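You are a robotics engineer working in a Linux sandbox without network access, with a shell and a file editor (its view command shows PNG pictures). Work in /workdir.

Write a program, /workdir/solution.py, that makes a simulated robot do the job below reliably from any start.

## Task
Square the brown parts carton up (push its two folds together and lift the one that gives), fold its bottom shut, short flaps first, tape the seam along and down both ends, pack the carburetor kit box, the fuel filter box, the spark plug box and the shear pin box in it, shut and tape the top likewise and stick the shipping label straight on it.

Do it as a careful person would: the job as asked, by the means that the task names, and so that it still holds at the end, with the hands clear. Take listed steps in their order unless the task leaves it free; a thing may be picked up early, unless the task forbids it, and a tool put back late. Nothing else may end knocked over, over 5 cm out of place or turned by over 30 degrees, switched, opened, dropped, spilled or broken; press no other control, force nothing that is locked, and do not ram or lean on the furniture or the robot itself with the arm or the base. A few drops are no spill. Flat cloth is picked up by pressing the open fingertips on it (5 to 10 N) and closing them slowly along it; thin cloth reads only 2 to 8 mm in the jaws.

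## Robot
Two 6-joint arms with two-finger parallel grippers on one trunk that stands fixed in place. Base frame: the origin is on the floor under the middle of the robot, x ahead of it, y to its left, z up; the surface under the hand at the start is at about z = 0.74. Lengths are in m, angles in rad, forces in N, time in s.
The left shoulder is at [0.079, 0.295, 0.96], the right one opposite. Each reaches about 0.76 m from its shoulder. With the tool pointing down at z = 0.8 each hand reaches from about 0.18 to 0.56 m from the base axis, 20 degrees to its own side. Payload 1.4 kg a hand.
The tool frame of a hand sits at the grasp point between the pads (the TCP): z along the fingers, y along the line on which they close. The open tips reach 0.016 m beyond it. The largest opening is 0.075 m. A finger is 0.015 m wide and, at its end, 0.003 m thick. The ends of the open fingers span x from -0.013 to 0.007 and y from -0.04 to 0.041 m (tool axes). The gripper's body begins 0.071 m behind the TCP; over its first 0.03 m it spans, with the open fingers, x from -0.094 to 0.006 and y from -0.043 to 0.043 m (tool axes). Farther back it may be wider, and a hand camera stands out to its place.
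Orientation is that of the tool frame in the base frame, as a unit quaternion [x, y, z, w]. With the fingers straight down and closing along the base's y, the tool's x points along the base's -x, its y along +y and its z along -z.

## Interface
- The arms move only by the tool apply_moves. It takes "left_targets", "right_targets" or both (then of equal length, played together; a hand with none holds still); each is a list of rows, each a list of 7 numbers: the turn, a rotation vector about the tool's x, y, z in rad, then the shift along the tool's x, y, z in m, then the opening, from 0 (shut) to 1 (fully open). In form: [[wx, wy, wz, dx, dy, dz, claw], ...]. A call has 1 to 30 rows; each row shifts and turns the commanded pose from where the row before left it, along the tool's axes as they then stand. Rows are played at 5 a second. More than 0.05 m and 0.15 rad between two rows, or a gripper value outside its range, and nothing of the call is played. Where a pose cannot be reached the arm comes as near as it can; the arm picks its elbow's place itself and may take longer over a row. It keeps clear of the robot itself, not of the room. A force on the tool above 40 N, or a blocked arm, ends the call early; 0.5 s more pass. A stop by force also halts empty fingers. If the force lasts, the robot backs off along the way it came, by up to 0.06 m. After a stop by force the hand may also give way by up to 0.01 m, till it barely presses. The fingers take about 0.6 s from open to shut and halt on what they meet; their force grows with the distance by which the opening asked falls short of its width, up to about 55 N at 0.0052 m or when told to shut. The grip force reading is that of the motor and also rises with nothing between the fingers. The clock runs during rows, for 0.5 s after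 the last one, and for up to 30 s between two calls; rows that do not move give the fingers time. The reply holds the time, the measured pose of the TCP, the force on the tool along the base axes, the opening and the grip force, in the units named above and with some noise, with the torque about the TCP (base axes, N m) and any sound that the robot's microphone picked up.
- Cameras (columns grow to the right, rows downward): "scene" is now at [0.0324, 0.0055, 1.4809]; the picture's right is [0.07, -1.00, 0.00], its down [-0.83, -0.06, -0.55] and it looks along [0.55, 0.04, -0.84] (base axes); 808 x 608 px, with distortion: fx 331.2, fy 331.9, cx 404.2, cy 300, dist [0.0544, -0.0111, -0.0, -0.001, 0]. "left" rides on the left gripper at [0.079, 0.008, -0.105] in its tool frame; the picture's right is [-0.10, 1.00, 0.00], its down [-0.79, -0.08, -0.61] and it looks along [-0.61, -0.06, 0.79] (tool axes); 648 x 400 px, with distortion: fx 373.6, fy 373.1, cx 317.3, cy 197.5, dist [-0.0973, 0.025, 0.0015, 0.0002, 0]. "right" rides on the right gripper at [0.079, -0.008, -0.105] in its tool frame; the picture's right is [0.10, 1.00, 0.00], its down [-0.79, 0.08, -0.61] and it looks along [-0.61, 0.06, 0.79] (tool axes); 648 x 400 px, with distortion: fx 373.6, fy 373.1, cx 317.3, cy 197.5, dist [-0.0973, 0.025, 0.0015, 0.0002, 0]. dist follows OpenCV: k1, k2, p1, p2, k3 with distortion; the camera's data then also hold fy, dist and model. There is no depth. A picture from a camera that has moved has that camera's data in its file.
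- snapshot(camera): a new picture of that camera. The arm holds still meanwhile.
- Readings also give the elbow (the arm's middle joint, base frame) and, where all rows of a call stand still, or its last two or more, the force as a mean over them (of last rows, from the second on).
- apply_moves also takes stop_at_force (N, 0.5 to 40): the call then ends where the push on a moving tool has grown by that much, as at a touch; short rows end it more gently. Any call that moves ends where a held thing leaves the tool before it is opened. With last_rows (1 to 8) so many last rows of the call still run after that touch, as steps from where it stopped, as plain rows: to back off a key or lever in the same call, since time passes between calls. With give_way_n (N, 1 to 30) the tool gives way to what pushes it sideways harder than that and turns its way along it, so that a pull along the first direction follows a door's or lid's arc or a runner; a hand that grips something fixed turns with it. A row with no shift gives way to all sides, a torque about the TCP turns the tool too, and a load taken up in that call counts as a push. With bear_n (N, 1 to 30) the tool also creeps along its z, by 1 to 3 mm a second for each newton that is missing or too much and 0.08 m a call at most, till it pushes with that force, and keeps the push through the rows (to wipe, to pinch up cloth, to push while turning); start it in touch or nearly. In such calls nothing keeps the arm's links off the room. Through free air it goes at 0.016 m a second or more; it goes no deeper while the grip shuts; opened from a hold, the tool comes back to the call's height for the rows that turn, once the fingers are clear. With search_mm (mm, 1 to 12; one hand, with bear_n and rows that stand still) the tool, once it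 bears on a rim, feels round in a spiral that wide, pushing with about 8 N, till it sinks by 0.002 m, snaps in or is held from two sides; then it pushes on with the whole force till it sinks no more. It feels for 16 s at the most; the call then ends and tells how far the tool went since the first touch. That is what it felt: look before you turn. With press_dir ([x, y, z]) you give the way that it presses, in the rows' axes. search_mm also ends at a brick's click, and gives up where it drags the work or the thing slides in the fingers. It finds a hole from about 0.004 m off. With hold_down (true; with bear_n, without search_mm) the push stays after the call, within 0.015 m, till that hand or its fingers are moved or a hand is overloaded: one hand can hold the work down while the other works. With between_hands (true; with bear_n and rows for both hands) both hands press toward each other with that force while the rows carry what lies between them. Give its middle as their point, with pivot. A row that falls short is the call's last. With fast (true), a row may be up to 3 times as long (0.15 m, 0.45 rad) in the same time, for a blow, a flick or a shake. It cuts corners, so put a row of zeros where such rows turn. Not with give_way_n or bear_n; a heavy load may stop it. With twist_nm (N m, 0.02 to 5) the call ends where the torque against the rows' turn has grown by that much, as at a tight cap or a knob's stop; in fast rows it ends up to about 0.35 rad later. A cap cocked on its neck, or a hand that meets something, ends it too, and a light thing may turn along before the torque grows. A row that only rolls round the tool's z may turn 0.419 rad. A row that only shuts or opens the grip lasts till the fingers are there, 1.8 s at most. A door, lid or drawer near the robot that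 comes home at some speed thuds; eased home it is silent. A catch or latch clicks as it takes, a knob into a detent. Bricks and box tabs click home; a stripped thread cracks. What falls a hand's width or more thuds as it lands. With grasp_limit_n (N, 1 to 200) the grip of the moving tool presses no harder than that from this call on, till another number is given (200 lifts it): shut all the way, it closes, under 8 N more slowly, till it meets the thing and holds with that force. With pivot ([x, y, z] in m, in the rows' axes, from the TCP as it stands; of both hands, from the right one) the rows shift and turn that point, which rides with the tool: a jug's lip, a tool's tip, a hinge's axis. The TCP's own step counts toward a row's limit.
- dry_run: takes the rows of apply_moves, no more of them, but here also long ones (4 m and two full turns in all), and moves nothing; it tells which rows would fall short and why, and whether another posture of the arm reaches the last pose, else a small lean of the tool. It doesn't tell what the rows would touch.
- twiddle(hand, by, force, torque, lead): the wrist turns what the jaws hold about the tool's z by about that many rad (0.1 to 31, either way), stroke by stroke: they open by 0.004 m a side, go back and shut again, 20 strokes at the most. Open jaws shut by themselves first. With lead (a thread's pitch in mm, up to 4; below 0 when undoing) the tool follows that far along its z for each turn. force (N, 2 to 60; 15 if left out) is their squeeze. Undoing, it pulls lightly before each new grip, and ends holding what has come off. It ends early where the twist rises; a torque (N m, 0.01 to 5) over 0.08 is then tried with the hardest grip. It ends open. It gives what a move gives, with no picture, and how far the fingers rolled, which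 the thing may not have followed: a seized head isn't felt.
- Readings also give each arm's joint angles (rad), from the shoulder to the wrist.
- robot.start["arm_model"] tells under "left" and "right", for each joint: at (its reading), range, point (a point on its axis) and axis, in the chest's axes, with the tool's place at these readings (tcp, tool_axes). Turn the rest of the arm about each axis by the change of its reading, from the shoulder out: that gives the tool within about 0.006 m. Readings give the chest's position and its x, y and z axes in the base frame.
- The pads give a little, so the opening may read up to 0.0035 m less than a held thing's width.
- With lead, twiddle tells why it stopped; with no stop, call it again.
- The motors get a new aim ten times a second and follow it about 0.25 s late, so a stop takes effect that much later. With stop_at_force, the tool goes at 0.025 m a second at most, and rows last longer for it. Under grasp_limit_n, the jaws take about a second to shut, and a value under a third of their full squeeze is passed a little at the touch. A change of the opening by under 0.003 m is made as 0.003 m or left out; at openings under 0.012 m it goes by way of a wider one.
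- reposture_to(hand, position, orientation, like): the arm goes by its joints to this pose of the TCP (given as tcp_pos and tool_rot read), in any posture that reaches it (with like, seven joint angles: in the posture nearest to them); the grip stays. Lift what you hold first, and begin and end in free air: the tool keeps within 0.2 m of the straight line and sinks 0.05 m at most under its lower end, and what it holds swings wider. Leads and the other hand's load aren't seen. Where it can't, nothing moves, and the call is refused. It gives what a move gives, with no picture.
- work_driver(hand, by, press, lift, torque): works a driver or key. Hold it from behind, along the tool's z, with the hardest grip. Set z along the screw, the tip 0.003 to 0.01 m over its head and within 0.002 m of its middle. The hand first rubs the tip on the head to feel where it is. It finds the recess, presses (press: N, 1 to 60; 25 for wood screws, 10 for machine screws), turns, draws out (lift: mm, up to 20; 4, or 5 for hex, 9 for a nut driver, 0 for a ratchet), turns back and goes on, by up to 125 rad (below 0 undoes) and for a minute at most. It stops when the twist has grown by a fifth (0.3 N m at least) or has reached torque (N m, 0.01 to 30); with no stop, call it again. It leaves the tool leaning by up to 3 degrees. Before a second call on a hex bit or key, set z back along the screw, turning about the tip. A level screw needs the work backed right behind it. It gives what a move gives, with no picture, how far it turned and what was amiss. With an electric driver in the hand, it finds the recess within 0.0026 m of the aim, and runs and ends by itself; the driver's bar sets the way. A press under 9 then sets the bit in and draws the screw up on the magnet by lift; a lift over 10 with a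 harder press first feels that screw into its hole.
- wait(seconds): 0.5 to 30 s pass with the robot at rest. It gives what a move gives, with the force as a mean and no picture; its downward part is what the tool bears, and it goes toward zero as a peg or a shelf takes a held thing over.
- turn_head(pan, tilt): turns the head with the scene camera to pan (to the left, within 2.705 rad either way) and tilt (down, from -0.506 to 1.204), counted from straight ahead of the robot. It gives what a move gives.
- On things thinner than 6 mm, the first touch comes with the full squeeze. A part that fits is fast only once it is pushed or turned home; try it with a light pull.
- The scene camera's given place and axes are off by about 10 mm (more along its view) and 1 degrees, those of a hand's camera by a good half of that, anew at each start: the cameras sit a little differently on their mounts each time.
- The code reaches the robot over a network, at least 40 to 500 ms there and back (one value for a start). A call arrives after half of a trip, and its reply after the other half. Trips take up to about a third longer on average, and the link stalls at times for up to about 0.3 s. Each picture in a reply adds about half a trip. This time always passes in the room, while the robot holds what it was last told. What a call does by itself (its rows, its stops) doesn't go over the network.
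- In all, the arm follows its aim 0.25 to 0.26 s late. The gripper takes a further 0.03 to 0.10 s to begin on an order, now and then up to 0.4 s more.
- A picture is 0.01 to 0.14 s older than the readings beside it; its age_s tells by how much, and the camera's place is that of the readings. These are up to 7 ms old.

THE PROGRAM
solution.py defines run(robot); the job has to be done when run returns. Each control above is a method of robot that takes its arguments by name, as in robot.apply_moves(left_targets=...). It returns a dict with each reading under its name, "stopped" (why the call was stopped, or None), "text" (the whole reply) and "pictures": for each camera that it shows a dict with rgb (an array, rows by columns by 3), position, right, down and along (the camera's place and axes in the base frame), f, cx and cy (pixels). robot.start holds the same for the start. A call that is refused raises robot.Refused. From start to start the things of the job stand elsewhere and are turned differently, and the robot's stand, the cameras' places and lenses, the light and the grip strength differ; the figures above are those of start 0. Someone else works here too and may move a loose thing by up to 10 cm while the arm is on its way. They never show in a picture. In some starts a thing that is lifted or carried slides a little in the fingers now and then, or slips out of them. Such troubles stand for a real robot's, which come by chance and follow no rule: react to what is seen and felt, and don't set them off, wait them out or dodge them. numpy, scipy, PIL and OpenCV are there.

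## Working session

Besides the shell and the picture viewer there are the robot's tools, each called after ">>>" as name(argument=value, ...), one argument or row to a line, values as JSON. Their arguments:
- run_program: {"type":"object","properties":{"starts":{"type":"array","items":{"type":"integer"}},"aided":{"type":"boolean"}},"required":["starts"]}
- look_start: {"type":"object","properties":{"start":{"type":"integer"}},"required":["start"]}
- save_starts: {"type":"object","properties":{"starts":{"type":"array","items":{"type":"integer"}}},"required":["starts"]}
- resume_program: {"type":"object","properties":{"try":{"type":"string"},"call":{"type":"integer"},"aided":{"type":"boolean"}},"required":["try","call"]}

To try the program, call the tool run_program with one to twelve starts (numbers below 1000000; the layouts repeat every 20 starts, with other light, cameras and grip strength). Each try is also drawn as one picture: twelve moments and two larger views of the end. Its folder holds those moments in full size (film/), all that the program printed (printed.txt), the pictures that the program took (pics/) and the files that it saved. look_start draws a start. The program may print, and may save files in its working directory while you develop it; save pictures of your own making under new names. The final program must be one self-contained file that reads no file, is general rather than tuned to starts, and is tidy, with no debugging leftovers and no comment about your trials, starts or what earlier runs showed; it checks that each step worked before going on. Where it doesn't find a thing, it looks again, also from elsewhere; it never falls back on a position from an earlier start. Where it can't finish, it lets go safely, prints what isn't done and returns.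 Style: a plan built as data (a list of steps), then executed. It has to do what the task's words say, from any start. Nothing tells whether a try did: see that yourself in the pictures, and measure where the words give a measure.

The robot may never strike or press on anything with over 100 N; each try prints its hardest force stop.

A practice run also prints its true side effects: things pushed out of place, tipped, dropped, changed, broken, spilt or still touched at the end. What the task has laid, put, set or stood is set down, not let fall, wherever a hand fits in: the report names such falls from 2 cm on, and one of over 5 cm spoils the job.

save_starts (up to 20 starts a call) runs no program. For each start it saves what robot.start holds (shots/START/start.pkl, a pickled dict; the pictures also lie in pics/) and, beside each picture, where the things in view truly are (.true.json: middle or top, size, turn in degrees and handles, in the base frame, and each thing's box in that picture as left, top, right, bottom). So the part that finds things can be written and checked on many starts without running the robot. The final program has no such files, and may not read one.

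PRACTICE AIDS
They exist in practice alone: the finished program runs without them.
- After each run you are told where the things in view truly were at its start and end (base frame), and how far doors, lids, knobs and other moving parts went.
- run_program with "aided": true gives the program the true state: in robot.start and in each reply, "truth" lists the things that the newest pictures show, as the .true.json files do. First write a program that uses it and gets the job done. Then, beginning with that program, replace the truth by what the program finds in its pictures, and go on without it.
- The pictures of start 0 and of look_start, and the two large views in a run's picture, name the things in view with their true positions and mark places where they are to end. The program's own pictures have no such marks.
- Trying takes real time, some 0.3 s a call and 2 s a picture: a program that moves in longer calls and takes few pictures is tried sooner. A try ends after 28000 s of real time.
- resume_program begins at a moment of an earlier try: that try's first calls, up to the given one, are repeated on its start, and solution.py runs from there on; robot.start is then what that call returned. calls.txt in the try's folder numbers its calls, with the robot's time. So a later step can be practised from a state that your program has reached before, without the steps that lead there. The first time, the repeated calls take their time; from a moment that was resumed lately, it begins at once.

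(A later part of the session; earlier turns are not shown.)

```bash
cd /workdir; ls; wc -l src/*.py
```

```text
__pycache__
build
dev
pics
runs
shots
solution.py
src
start0
   148 src/10_geometry.py
   194 src/20_arm.py
   193 src/30_camera.py
   182 src/40_body.py
   378 src/50_things.py
   126 src/60_job.py
   225 src/62_square.py
   125 src/64_flaps.py
   236 src/66_tape.py
    69 src/68_turn.py
   194 src/70_pack.py
   141 src/72_label.py
    98 src/90_plan.py
  2309 total
```

```bash
cd /workdir; cat src/00*.py src/10_geometry.py src/20_arm.py
```

```text
"""Square a flat carton, shut and tape its bottom, pack four boxes, shut and tape its top, label it.

The job is the list PLAN at the end of this file. Lengths are in m, forces in N and angles in
degrees, except for joint angles, which are in rad. All places are in the robot's base frame.
"""
import math
import re
from collections import Counter
from dataclasses import astuple, dataclass, field, replace
from functools import partial

import cv2
import numpy as np
from scipy.linalg import block_diag
from scipy.ndimage import binary_closing, binary_dilation, binary_erosion, binary_fill_holes
from scipy.optimize import minimize
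from scipy.spatial.transform import Rotation


class Trouble(Exception):
    """A step did not go as it should."""


# ---------------------------------------------------------------------------------------------
# Geometry
# ---------------------------------------------------------------------------------------------

X, Y, Z = np.eye(3)
NOTHING = np.zeros(3)
TABLE = .74


def vec(*values):
    return np.array(values, float)


def size(v):
    return float(np.linalg.norm(v))


def unit(v):
    return v / size(v)


def sin(angle):
    return math.sin(math.radians(angle))


def cos(angle):
    return math.cos(math.radians(angle))


def atan(y, x):
    return math.degrees(math.atan2(y, x))


def heading(v):
    return atan(v[1], v[0])


def level(angle):
    """The level direction with this heading."""
    return vec(cos(angle), sin(angle), 0)


def nearest(angle, target, period=360):
    """The angle that is equivalent to this one and nearest to the target."""
    return (angle - target + period / 2) % period - period / 2 + target


def at_height(point, z):
    return vec(point[0], point[1], z)


def from_rotvec(w):
    return cv2.Rodrigues(np.asarray(w, float))[0]


def to_rotvec(matrix):
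    return Rotation.from_matrix(matrix).as_rotvec()


def spin(axis, angle):
    return from_rotvec(axis * math.radians(angle))


def blend(first, second, share):
    """The orientation part way from the first to the second."""
    return first @ from_rotvec(to_rotvec(first.T @ second) * share)


def frame(z, x):
    """Axes with this z, and with x as near to the given one as it can be."""
    z = unit(z)
    x = unit(x - z * (x @ z))
    return np.c_[x, np.cross(z, x), z]


def tool(bearing, tilt, roll=0):
    """A hand that leans from straight down toward a bearing; at roll 0 its camera is behind."""
    return spin(Z, bearing) @ spin(Y, -tilt) @ frame(-Z, -X) @ spin(Z, roll)


def tool_along(value, table):
    """The hand for a value between those of a table {value: (bearing, tilt, roll)}."""
    return tool(*[np.interp(value, list(table), column) for column in zip(*table.values())])


@dataclass
class Block:
    """A cuboid."""
    middle: np.ndarray
    axes: np.ndarray
    half: np.ndarray

    def corners(self):
        signs = np.array([(i, j, k) for i in (-1, 1) for j in (-1, 1) for k in (-1, 1)])
        return self.middle + (signs * self.half) @ self.axes.T

    def grown(self, margin):
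        return replace(self, half=self.half + margin)

    def gap(self, balls):
        """The least distance to balls, which are rows of x, y, z and radius."""
        beyond = np.abs((balls[:, :3] - self.middle) @ self.axes) - self.half
        outside = np.linalg.norm(np.maximum(beyond, 0), axis=1)
        return float((outside + np.minimum(beyond.max(1), 0) - balls[:, 3]).min())

    def floor_gap(self, other):
        """The distance between the outlines of two upright blocks, as seen from above."""
        a, b = self.corners(), other.corners()
        sides = np.c_[self.axes[:, :2], other.axes[:, :2]]
        a, b = a @ sides, b @ sides
        return float(np.maximum(a.min(0) - b.max(0), b.min(0) - a.max(0)).max())


def upright(place, bearing, length, width, height, foot=TABLE):
    return Block(at_height(place, foot + height / 2), spin(Z, bearing), vec(length, width, height) / 2)


def ball_row(start, end, radius, count):
    return np.c_[np.linspace(start, end, count), np.full(count, radius)]


def ball_gap(a, b):
    return float((np.linalg.norm(a[:, None, :3] - b[None, :, :3], axis=2) - a[:, None, 3] - b[:, 3]).min())


# ---------------------------------------------------------------------------------------------
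# The arms
# ---------------------------------------------------------------------------------------------

LOW = vec(-2.583, -1.536, .3, -1.536, .035, -2.059)
HIGH = vec(3.019, 2.059, 3.054, 1.536, 3.107, 2.059)
STIFFNESS = vec(80, 80, 80, 10, 10, 10)      # N m / rad, of the motors
FLEX = vec(.001, .0012, .0003, .013, .009, .013)   # rad / N m, behind the motors
MOST_YIELD = .102       # a hand that stays much farther behind its command counts as blocked
FLANGE = np.array([[0., 0, 1], [0, 1, 0], [-1, 0, 0]])
WIDEST = .075
TIP = vec(0, 0, .016)
FINGER_BALLS = 14
BASE_PLATE = Block(vec(0, 0, .835), np.eye(3), vec(.16, .44, .015))


def chain(side, q):
    """The TCP, the tool's axes, and a point on and the axis of each joint (side 1 is left)."""
    axes = (-side * Z, Y, Y, Y, side * Z, -side * X)
    zeros = (0, 0, math.pi / 2, 0, math.pi / 2, 0)
    links = ((.02, 0, 0), (0, 0, .264), (.245, 0, .06), (.074, 0, 0), (0, 0, 0), (.1663, 0, -.044))
    point, turn, points, hinges = vec(.06, side * .3, .96), np.eye(3), [], []
    for angle, axis, zero, link in zip(q, axes, zeros, links):
        points.append(point)
        hinges.append(turn @ axis)
        turn = turn @ from_rotvec(axis * (angle - zero))
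        point = point + turn @ link
    return point, turn @ FLANGE, np.array(points), np.array(hinges)


def solve_joints(side, point, turn):
    """The joints for a pose, regardless of their ranges. Beyond its reach the arm is stretched."""
    wrist = point - turn @ vec(.044, 0, .1663) - vec(.06, side * .3, .96)
    swing = math.atan2(wrist[1], wrist[0])
    hand = from_rotvec(-swing * Z) @ turn @ FLANGE.T
    sway, pitch = math.asin(np.clip(hand[1, 0], -1, 1)), math.atan2(-hand[2, 0], hand[0, 0])
    rest = from_rotvec(-sway * Z) @ from_rotvec(-pitch * Y) @ hand
    out = math.hypot(wrist[0], wrist[1]) - .02 - .074 * math.cos(pitch)
    up = wrist[2] + .074 * math.sin(pitch)
    upper, fore = .264, math.hypot(.245, .06)
    span = (out ** 2 + up ** 2 - upper ** 2 - fore ** 2) / (2 * upper * fore)
    bend = math.acos(np.clip(span, -1, 1))
    shoulder = math.atan2(out, up) - math.atan2(fore * math.sin(bend), upper + fore * math.cos(bend))
    elbow = bend + math.atan2(.06, .245)
    nod = nearest(pitch - shoulder - elbow + math.pi / 2, 0, 2 * math.pi)
    return vec(-side * swing, shoulder, elbow - max(0, span - 1), nod, math.pi / 2 + side * sway,
               -side * math.atan2(rest[2, 1], rest[1, 1]))


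def leeway(q):
    """How far the joints are from the ends of their ranges."""
    return float(min((q - LOW).min(), (HIGH - q).min()))


def weight_torque(side, q):
    """What the arm's own weight exerts on each joint."""
    point, turn, joints, hinges = chain(side, q)
    masses = ((1., (joints[1] + joints[2]) / 2), (.9, (joints[2] + joints[3]) / 2),
              (.4, (joints[3] + joints[4]) / 2), (.35, joints[4]), (.55, point - turn @ vec(.04, 0, .09)))
    torque = np.zeros(6)
    for n, (mass, middle) in enumerate(masses, 2):
        torque[:n] += (np.cross(middle - joints[:n], -9.81 * mass * Z) * hinges[:n]).sum(1)
    return torque


def hand_balls(opening):
    """Balls that fill a hand, in the tool frame; those of the fingers come first."""
    finger = ((0, .003, .009, .007), (-.008, .005, -.006, .011), (-.004, .007, -.026, .011),
              (-.026, .008, -.026, .014), (-.008, .011, -.05, .015), (-.04, .011, -.048, .016),
              (-.076, .012, -.055, .017))
    balls = [(x, s * (opening / 2 + y), z, r) for x, y, z, r in finger for s in (-1, 1)]
    balls += [(x, y, -.086, .024) for x in (-.072, -.016) for y in (-.022, .022)]
    balls += [(-.044, 0, -.115, .032), (-.044, 0, -.155, .032), (.02, 0, -.108, .011),
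              (.055, 0, -.12, .011), (.088, 0, -.12, .019)]
    return np.array(balls)


def arm_balls(side, q, opening, load=None):
    """Balls that fill an arm and its load. The last seven are the upper arm."""
    point, turn, joints, hinges = chain(side, q)
    hand = hand_balls(opening) if load is None else np.r_[hand_balls(opening), load]
    motor = side * hinges[4]
    crook = joints[2] - np.cross(hinges[2], unit(joints[3] - joints[2])) * .055
    return np.r_[np.c_[point + hand[:, :3] @ turn.T, hand[:, 3]],
                 ball_row(joints[4], joints[4] + motor * .055, .032, 3),
                 ball_row(joints[3], joints[4] + motor * .04, .032, 3),
                 ball_row(joints[3], crook, .036, 8), ball_row(joints[2], joints[1], .042, 7)]


def body_gap(balls):
    """How far an arm is from the robot's base plate and head mast."""
    mast = (np.hypot(balls[:, 0] + .04, balls[:, 1]) - balls[:, 3]).min() - .04
    return min(BASE_PLATE.gap(balls[:-7]), mast)


@dataclass
class Goal:
    """The tool's point `at` is to rest at `place` and exert `push` (and `twist`) there."""
    place: np.ndarray
    turn: np.ndarray
    grip: float = None
    push: np.ndarray = field(default_factory=NOTHING.copy)
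    at: np.ndarray = field(default_factory=TIP.copy)
    twist: np.ndarray = field(default_factory=NOTHING.copy)

    def joints(self, side):
        return solve_joints(side, self.place - self.turn @ self.at, self.turn)

    def shifted(self, step, **changes):
        return replace(self, place=self.place + step, **changes)


class Arm:
    """One arm: its readings, its commanded pose, and how both differ from where it truly is."""

    def __init__(self, name, side):
        self.name, self.side = name, side
        self.offset, self.flex = np.zeros(6), FLEX.copy()
        self.reading = self.opening = self.aim = None
        self.grip = 1.
        self.aim_known = True
        self.load = None       # balls that fill what the hand holds, in the tool frame
        self.put_back = None   # a function that sets down what the hand holds

    def read(self, reply):
        self.reading = np.delete(reply[self.name + '_joint angles'], 2)
        self.opening = reply[self.name + '_opening']

    def relax(self, reply):
        """Take the measured pose as the commanded one, as the robot does at a stop."""
        self.aim = (np.array(reply[self.name + '_tcp_pos']),
                    Rotation.from_quat(reply[self.name + '_tool_rot']).as_matrix())

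    def aim_joints(self):
        return solve_joints(self.side, *self.aim)

    def torque(self):
        return STIFFNESS * (self.aim_joints() - self.reading)

    def joints(self):
        return self.reading + self.offset + self.flex * (weight_torque(self.side, self.reading) - self.torque())

    def turn(self):
        return chain(self.side, self.joints())[1]

    def point(self, at=TIP):
        point, turn = chain(self.side, self.joints())[:2]
        return point + turn @ at

    def here(self, at=TIP, **changes):
        return Goal(self.point(at), self.turn(), at=at, **changes)

    def balls(self, q=None):
        return arm_balls(self.side, self.joints() if q is None else q, self.opening, self.load)

    def comfort(self, goal, blocks=()):
        """The least of the joints' leeway at a goal and ten times the arm's clearance there."""
        q, opening = goal.joints(self.side), WIDEST * (self.grip if goal.grip is None else goal.grip)
        balls = arm_balls(self.side, q, opening)
        above = (balls[FINGER_BALLS:, 2] - balls[FINGER_BALLS:, 3]).min() - TABLE
        comfort = min(leeway(q), 10 * min(above, body_gap(balls) + .01, *(block.gap(balls) for block in blocks)))
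        if goal.push.any():
            q = q + self.effort(goal, q) / STIFFNESS
            comfort = min(comfort, leeway(q) + .1, 10 * (body_gap(arm_balls(self.side, q, opening)) + .015))
        return comfort

    def ease(self, goal, wanted=.2):
        """The goal, with the hand leaned outward as far as it takes to give the joints some leeway."""
        if leeway(goal.joints(self.side)) >= wanted:
            return goal
        outward = tool(heading(goal.place - vec(.06, self.side * .3, 0)), 70)[:, 2]
        axis = unit(np.cross(goal.turn[:, 2], outward))
        leaned = [replace(goal, turn=spin(axis, angle) @ goal.turn) for angle in range(0, 42, 2)]
        return max(leaned, key=lambda each: min(wanted, leeway(each.joints(self.side))))

    def effort(self, goal, q):
        """The joints' torques that make a goal's force."""
        point, _, joints, hinges = chain(self.side, q)
        torque = np.cross(hinges, goal.place - joints) @ goal.push + hinges @ goal.twist
        return torque / max(1, size(chain(self.side, q + torque / STIFFNESS)[0] - point) / MOST_YIELD)

    def command(self, goal):
        """The joints to ask for, so that the soft arm reaches a goal and exerts its force."""
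        q = self.ease(goal, .04).joints(self.side)
        if leeway(q) < -.15:
            raise Trouble(f'the {self.name} hand cannot reach there')
        torque = self.effort(goal, q)
        q = q - self.offset - self.flex * (weight_torque(self.side, q) - torque) + torque / STIFFNESS
        if goal.push.any() and size(goal.place - self.point(goal.at)) < .025:
            lead = size(chain(self.side, q)[0] - chain(self.side, self.reading)[0])
            q = self.reading + (q - self.reading) / max(1, lead / (MOST_YIELD + .004))
        return np.clip(q, LOW + .005, HIGH - .005)

cat: 'src/00*.py': No such file or directory
```

```bash
cd /workdir; cat src/40_body.py
```

```text
# ---------------------------------------------------------------------------------------------
# Moving and looking
# ---------------------------------------------------------------------------------------------

class Body:
    """The robot, commanded in true places."""

    def __init__(self, robot):
        self.robot = robot
        self.left, self.right = self.arms = Arm('left', 1), Arm('right', -1)
        self.errors = {side: Calibration.USUAL[part] for side, part in Calibration.PART.items()}
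        self.heard = ''
        for arm in self.arms:
            arm.read(robot.start)
            arm.relax(robot.start)

    def call(self, name, **arguments):
        try:
            reply = getattr(self.robot, name)(**arguments)
        except self.robot.Refused as refusal:
            raise Trouble(f'the robot refused a move ({refusal})') from refusal
        if 'left_tcp_pos' in reply:
            for arm in self.arms:
                arm.read(reply)
        self.heard += ''.join(line for line in reply['text'].splitlines() if 'heard' in line)
        return reply

    def other(self, arm):
        return self.right if arm is self.left else self.left

    def wait(self, seconds):
        self.call('wait', seconds=seconds)

    def calibrate(self, errors):
        self.errors = errors
        for arm in self.arms:
            arm.offset, arm.flex = errors[arm.side][6:12], errors[arm.side][12:18]

    def look(self, arm=None):
        """A picture from the head, or from a hand."""
        camera = arm.name if arm else 'scene'
        view = View(self.call('snapshot', camera=camera)['pictures'][camera], arm)
        view.place, view.axes = view.pose(self.errors[view.side])
        view.robot = np.concatenate([each.balls()[:FINGER_BALLS if each is arm else None] for each in self.arms])
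        return view

    def play(self, tracks, **options):
        """Send {arm: [(TCP, axes, grip), ...]} as rows."""
        count = max(map(len, tracks.values()))
        tracks = {arm: [(*arm.aim, arm.grip), *track, *track[-1:] * (count - len(track))] for arm, track in tracks.items()}
        for start in range(0, count, 30):
            parts = {arm: track[start:start + 31] for arm, track in tracks.items()}
            reply = self.call('apply_moves', **options, **{arm.name + '_targets': as_rows(part) for arm, part in parts.items()})
            shortfalls = re.findall(r'(left|right) hand out of reach.*row (\d+).*short by ([\d.]+) m', reply['text'])
            for arm, part in parts.items():
                row = min((int(row) for _, row, _ in shortfalls), default=len(part) - 1)
                (old_point, old_turn, _), (point, turn, arm.grip) = part[row - 1:row + 1]
                short = sum(float(short) for name, _, short in shortfalls if name == arm.name)
                share = max(0, 1 - short / max(1e-6, size(point - old_point)))
                arm.aim = old_point + (point - old_point) * share, blend(old_turn, turn, share)
                if reply['stopped']:
                    arm.relax(reply)
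                if reply['stopped'] or shortfalls:
                    arm.aim_known = False
            if reply['stopped']:
                raise Trouble(f'a move ended early ({reply["stopped"]})')
            if shortfalls and any(size(track[-1][0] - arm.aim[0]) > .015 for arm, track in tracks.items()):
                raise Trouble(f'the {shortfalls[0][0]} hand falls short of its goal')
            if shortfalls:
                break

    def reset_aim(self, arm):
        """In free air, give a hand its commanded pose anew, as it is only roughly known after a stop."""
        if not arm.aim_known:
            self.call('reposture_to', hand=arm.name, position=arm.aim[0].tolist(),
                      orientation=Rotation.from_matrix(arm.aim[1]).as_quat().tolist(),
                      like=np.insert(arm.aim_joints(), 2, 0).tolist())
            arm.aim_known = True

    def move(self, goals, step=.03, swing=.12, **options):
        """Take the hands along straight lines through {arm: [goal, ...]}, in step with each other."""
        tracks = {arm: [(*arm.aim, arm.grip)] for arm in goals}
        for k in range(max(map(len, goals.values()))):
            ends, rows = {}, 1
            for arm, track in tracks.items():
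                goal = goals[arm][min(k, len(goals[arm]) - 1)]
                point, turn = chain(arm.side, arm.command(goal))[:2]
                ends[arm] = point, turn, track[-1][2] if goal.grip is None else goal.grip
                rows = max(rows, math.ceil(size(point - track[-1][0]) / step),
                           math.ceil(size(to_rotvec(track[-1][1].T @ turn)) / swing))
            for arm, (point, turn, grip) in ends.items():
                old_point, old_turn, _ = tracks[arm][-1]
                tracks[arm] += [(old_point + (point - old_point) * share, blend(old_turn, turn, share), grip)
                                for share in np.arange(1, rows + 1) / rows]
        self.play({arm: track[1:] for arm, track in tracks.items()}, **options)

    def go(self, arm, *goals, **options):
        self.move({arm: list(goals)}, **options)

    def set_grip(self, arm, grip, **options):
        self.play({arm: [(*arm.aim, grip)] * 3}, **options)

    def release(self, arm, grip):
        arm.load = arm.put_back = None
        self.set_grip(arm, grip)

    def travel(self, arm, goal, blocks=(), step=.04):
        """Take a hand through free air to a goal, by its joints and clear of everything."""
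        end = arm.command(arm.ease(goal))
        grip = arm.grip if goal.grip is None else goal.grip
        route = find_route(arm, arm.aim_joints(), end, self.other(arm).balls(), blocks)
        track = []
        for a, b in zip(route, route[1:]):
            for rows in range(1, 200):
                poses = [chain(arm.side, q)[:2] for q in np.linspace(a, b, rows + 1)]
                if all(size(p[0] - q[0]) < step and np.trace(p[1].T @ q[1]) > 1 + 2 * math.cos(3.5 * step)
                       for p, q in zip(poses, poses[1:])):
                    break
            track += [(*pose, grip) for pose in poses[1:]]
        self.play({arm: track})

    def creep(self, arm, *goals):
        """Go from goal to goal and make up for the joints' friction; returns what that adds."""
        trim = NOTHING
        for goal in goals:
            self.go(arm, goal.shifted(trim), step=.01)
            miss = goal.place - arm.point(goal.at)
            trim = (trim + .5 * miss).clip(-.012, .012)
            note('miss', miss)  #DEV
        return trim


def as_rows(track):
    return [[*map(float, to_rotvec(old_turn.T @ turn)), *map(float, (point - old_point) @ old_turn), float(grip)]
            for (old_point, old_turn, _), (point, turn, grip) in zip(track, track[1:])]


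def clearance(balls, other, blocks):
    """How far an arm is from the table, the robot, the other arm and the blocks."""
    return min((balls[:, 2] - balls[:, 3]).min() - TABLE, body_gap(balls) + .01, ball_gap(balls, other) - .015,
               *(block.gap(balls) for block in blocks), 1)


def find_route(arm, start, end, other, blocks):
    """Joint waypoints from start to end that keep clear, or as clear as the two ends are."""
    def room(q):
        return clearance(arm.balls(q + arm.offset), other, blocks)

    ends = [(q, room(q)) for q in (start, end)]

    def shortfall(route):
        worst = 0
        for a, b in zip(route, route[1:]):
            for q in np.linspace(a, b, 3 + int(np.abs(b - a).max() / .08))[1:]:
                needed = min(.03, *(gap + .08 * max(0, np.abs(q - near).max() - .1) - .003 for near, gap in ends))
                worst = max(worst, needed - room(q))
                if worst > best[0]:
                    return worst
        return worst

    def lifted(q, rise):
        point, turn = chain(arm.side, q)[:2]
        return np.clip(solve_joints(arm.side, point + Z * rise, turn), LOW + .03, HIGH - .03)

    routes = [[start, end]]
    for rise in (.05, .1, .16, .23):
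        routes += [[start, lifted((start + end) / 2, rise), end], [start, lifted(start, rise), end],
                   [start, lifted(end, rise), end], [start, lifted(start, rise), lifted(end, rise), end]]
    chance = np.random.default_rng(0)
    for _ in range(60):
        via = np.clip(lifted((start + end) / 2, .12) + chance.normal(0, .35, 6), LOW + .1, HIGH - .1)
        routes.append([start, lifted(start, .07), via, lifted(end, .07), end])
    best = (.02, None)
    for route in routes:
        best = min(best, (shortfall(route), route), key=lambda pair: pair[0])
        if best[0] <= 0:
            break
    if best[1] is None:
        raise Trouble(f'the {arm.name} hand finds no free way')
    return best[1]
```

```bash
cd /workdir; cat src/60_job.py src/90_plan.py
```

```text
# ---------------------------------------------------------------------------------------------
# The scene
# ---------------------------------------------------------------------------------------------

PARK = {side: Goal(vec(.26, side * .5, 1.03), tool(side * 30, 25), 1) for side in (1, -1)}
SURVEY = [(.24, -.26, .92, 80, 65, 95), (.48, -.28, .97, 50, 15, -50), (.41, -.12, .94, 10, 60, -110),
          (.38, -.36, .94, 10, 70, -20), (.37, -.17, .92, 10, 70, 15), (.28, .10, .91, 15, 70, 55),
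          (.42, -.04, .95, -35, 70, -60), (.49, -.01, 1.04, 85, 60, 85)]
UNSEEN = [upright(vec(.55, 0), 0, .6, 1.4, .09), upright(vec(.75, 0), 0, .3, 1.4, .4)]
WORK_PLACE, WORK_BEARING = vec(.41, -.04, TABLE), -35


class Job:
    """What is known about the things on the table."""

    def __init__(self, body):
        self.body = body
        self.flat, self.carton = FlatCarton(), None
        self.gun, self.label, self.boxes = Gun(), Label(), boxes()
        self.gun_home = self.gun_spot = self.label_grip = self.leaflet = self.first_view = self.view = None
        self.work_pose = WORK_PLACE, WORK_BEARING
        self.clutter = False        # the brown pixels of the leaflet, as the head sees it

    def blocks(self, *without):
        """Blocks that fill the things which a hand must keep clear of."""
        things = [self.carton or self.flat, self.gun, *(box for box in self.boxes if not box.packed)]
        blocks = [thing.block() for thing in things if thing.place is not None and thing not in without]
        if self.label.place is not None and self.label not in without:
            blocks.append(self.label.feeder())
        return blocks + [self.leaflet or UNSEEN[1]]

    def travel(self, arm, goal, *without):
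        self.body.travel(arm, goal, self.blocks(*without))

    def park(self, *arms):
        for arm in arms or self.body.arms:
            if size(arm.point() - PARK[arm.side].place) > .02:
                self.travel(arm, PARK[arm.side])
            self.body.reset_aim(arm)

    def find(self, *things):
        """Find things with the head's camera, from further sides if need be."""
        body, missing = self.body, list(things)
        for attempt, (pan, tilt) in enumerate(((0, 1.), (-.5, 1.15), (.5, 1.15))):
            if attempt:
                body.call('turn_head', pan=pan, tilt=tilt)
            view = body.look()
            for thing in list(missing):
                fit = thing.find(view, [self.gun.block()] if thing in self.boxes and self.gun.place is not None else [])
                note('find', thing.name, fit and (thing.place, float(thing.bearing), round(fit.quality * 100), round(fit.seen * 100)))  #DEV
                if fit:
                    missing.remove(thing)
            if not missing:
                break
        if attempt:
            body.call('turn_head', pan=0, tilt=1.)
        if missing:
            raise Trouble(f'the {missing[0].name} is not to be seen')

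    def confirm(self, thing):
        """Look past the waiting hands whether a thing is still where it was."""
        seen = replace(thing)
        fit = seen.find(self.body.look())
        note('confirm', thing.name, fit and (seen.place - thing.place, float(seen.bearing - thing.bearing), round(fit.quality * 100), round(fit.seen * 100)))  #DEV
        if fit and (size(seen.place - thing.place) > .015 or abs(nearest(seen.bearing - thing.bearing, 0)) > 6):
            thing.place, thing.bearing = seen.place, seen.bearing
            raise Trouble(f'the {thing.name} has been moved')

    def on_table(self, block):
        """Whether the head saw the grey table top under this block, where nothing was in the way."""
        view = self.first_view
        spots = [block.middle + block.axes @ (block.half * (i, j, -1)) for i in (-1, 0, 1) for j in (-1, 0, 1)]
        u, v = view.pixels(spots).round().astype(int).clip(0, np.array(view.rgb.shape[1::-1]) - 1).T
        return view.table[v, u].all()

    def see_carton(self, flaps=None):
        """Find the standing carton, whose flaps should be at these angles."""
        carton = self.carton
        if flaps is not None:
            carton.flaps = np.array(flaps, float)
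        self.view = self.body.look()
        fit = carton.find(self.view, [self.gun.block()] if self.body.right.load is None else [], self.clutter)
        note('carton', carton.place[:2], float(carton.bearing), float(carton.shear), carton.flaps, round(fit.quality * 100), DEV.carton_error(carton))  #DEV
        if fit.quality < .85:
            raise Trouble('the carton does not stand as it should')
        return carton


def work_pose(feeder):
    """Where the carton is folded and taped: it leaves the gun room beside the label's feeder."""
    for shift in np.arange(0, .061, .01):
        place, bearing = WORK_PLACE + Y * shift, WORK_BEARING + 100 * shift
        zones = upright(place, bearing, .24, .17, .1), upright(place + level(bearing) * .13, bearing, .1, .07, .1)
        if min(zone.floor_gap(feeder) for zone in zones) > .03:
            break
    return place, bearing


def survey(job):
    """Look round with all cameras, calibrate them and the arms, and find everything."""
    body, views = job.body, []
    for arm in body.arms:
        body.travel(arm, PARK[arm.side], UNSEEN)
    for pan, tilt in ((.4, .9), (-.4, .9), (0, .7), (0, 1.)):
        body.call('turn_head', pan=pan, tilt=tilt)
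        views.append(body.look())
    for arm in body.arms:
        for x, y, z, bearing, tilt, roll in SURVEY:
            flip = -arm.side
            body.travel(arm, Goal(vec(x, flip * y, z), tool(flip * bearing, tilt, flip * roll)), UNSEEN)
            body.wait(.5)
            views.append(body.look(arm))
        body.travel(arm, PARK[arm.side], UNSEEN)
    calibration = Calibration(views)
    body.calibrate(calibration.result())
    job.leaflet = find_leaflet(calibration.points[calibration.sure_marks()])
    job.find(job.gun, job.flat, job.label, *job.boxes)
    job.work_pose = work_pose(job.label.feeder())
    view, flat = body.look(), job.flat.block()
    brown = (tinted(view, BROWN) > 0) & ~hidden(view, [flat.grown(.015)])
    _, saturation, brightness = cv2.split(balanced(view))
    things = hidden(view, [block.grown(.015) for block in job.blocks()[:-1]])
    view.table, job.first_view = binary_closing((saturation < .2) & (brightness > .5) | things, iterations=2), view
    job.clutter = binary_dilation(brown & hidden(view, [job.leaflet or UNSEEN[1]]))


# ---------------------------------------------------------------------------------------------
# The plan
# ---------------------------------------------------------------------------------------------

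@dataclass
class Step:
    """After trouble in a step, the job is taken up again `back` steps earlier."""
    what: str
    do: callable
    arguments: tuple = ()
    back: int = 0


def shutting(end):
    return [Step(f'fold the short {end} flaps', fold_short_flaps), Step(f'fold the long {end} flaps', fold_long_flaps)]


def taping(end):
    return [Step(f'take the tape gun for the {end}', take_gun), Step(f'tape the {end}', tape, back=1),
            Step(f'lay the gun down and check the {end} tape', put_gun, back=2)]


PLAN = [
    Step('look round', survey),
    Step('move the boxes out of the way', clear_work_area),
    Step('raise a flap of the flat carton', raise_flap),
    Step('take the carton by that flap', pinch_flap, back=1),
    Step('square the carton', unfold, back=2),
    Step('stand it bottom up', stand_up, back=3),
    *shutting('bottom'),
    Step('turn the tape gun round', turn_gun),
    *taping('bottom'),
    Step('bring the carton to the middle', shift_carton, (TURNING_PLACE, 0)),
    Step('tip it on its end', quarter_turn),
    Step('tip it upright', quarter_turn),
    Step('bring it back for packing', shift_carton),
    Step('spread the short top flaps', spread_short_flaps),
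    *[Step(f'pack the {box.name}', pack, (number,)) for number, box in enumerate(boxes())],
    *shutting('top'),
    *taping('top'),
    Step('put the tape gun back', return_gun),
    Step('turn the carton for the label', shift_carton, (LABELLING_PLACE, LABELLING_BEARING)),
    Step('take the label', take_label),
    Step('lay the label on the carton', lay_label, back=1),
    Step('press the label on', press_label),
]
ATTEMPTS = 3


def withdraw(job, arm):
    """Stop pushing and lift a hand off the work."""
    if arm.load is not None and arm.opening < .01:
        arm.load = arm.put_back = None
    here = arm.here()
    rises = [rise for rise in (.03, .08) if here.place[2] + rise < 1.02]
    job.body.go(arm, here, *[arm.ease(here.shifted(Z * rise), .1) for rise in rises], step=.02)
    job.body.reset_aim(arm)


def set_aside(job, arm):
    if arm.put_back:
        arm.put_back()
    job.park(arm)


def let_go(job):
    """Set down what the hands hold and take them out of the way; the empty hand goes first."""
    for action in (withdraw, set_aside):
        for arm in sorted(job.body.arms, key=lambda arm: bool(arm.put_back)):
            try:
                action(job, arm)
            except Trouble as trouble:
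                print(f'While letting go: {trouble}.')


def carry_out(job, number, troubles):
    """Do a step; returns the number of the next one, or None if the job cannot go on."""
    step = PLAN[number]
    try:
        step.do(job, *step.arguments)
        return number + 1
    except Trouble as trouble:
        print(f'Trying to {step.what}: {trouble}.')
        DEV.trouble(trouble)  #DEV
    let_go(job)
    troubles[number] += 1
    if troubles[number] < ATTEMPTS:
        return number - step.back
    print('Not done:', '; '.join(step.what for step in PLAN[number:]) + '.')
    return None


def run(robot):
    job, troubles, number = Job(Body(robot)), Counter(), 0
    while number is not None and number < len(PLAN):
        number = carry_out(job, number, troubles)
    if number is not None:
        print('The carton is packed, taped and labelled.')
```

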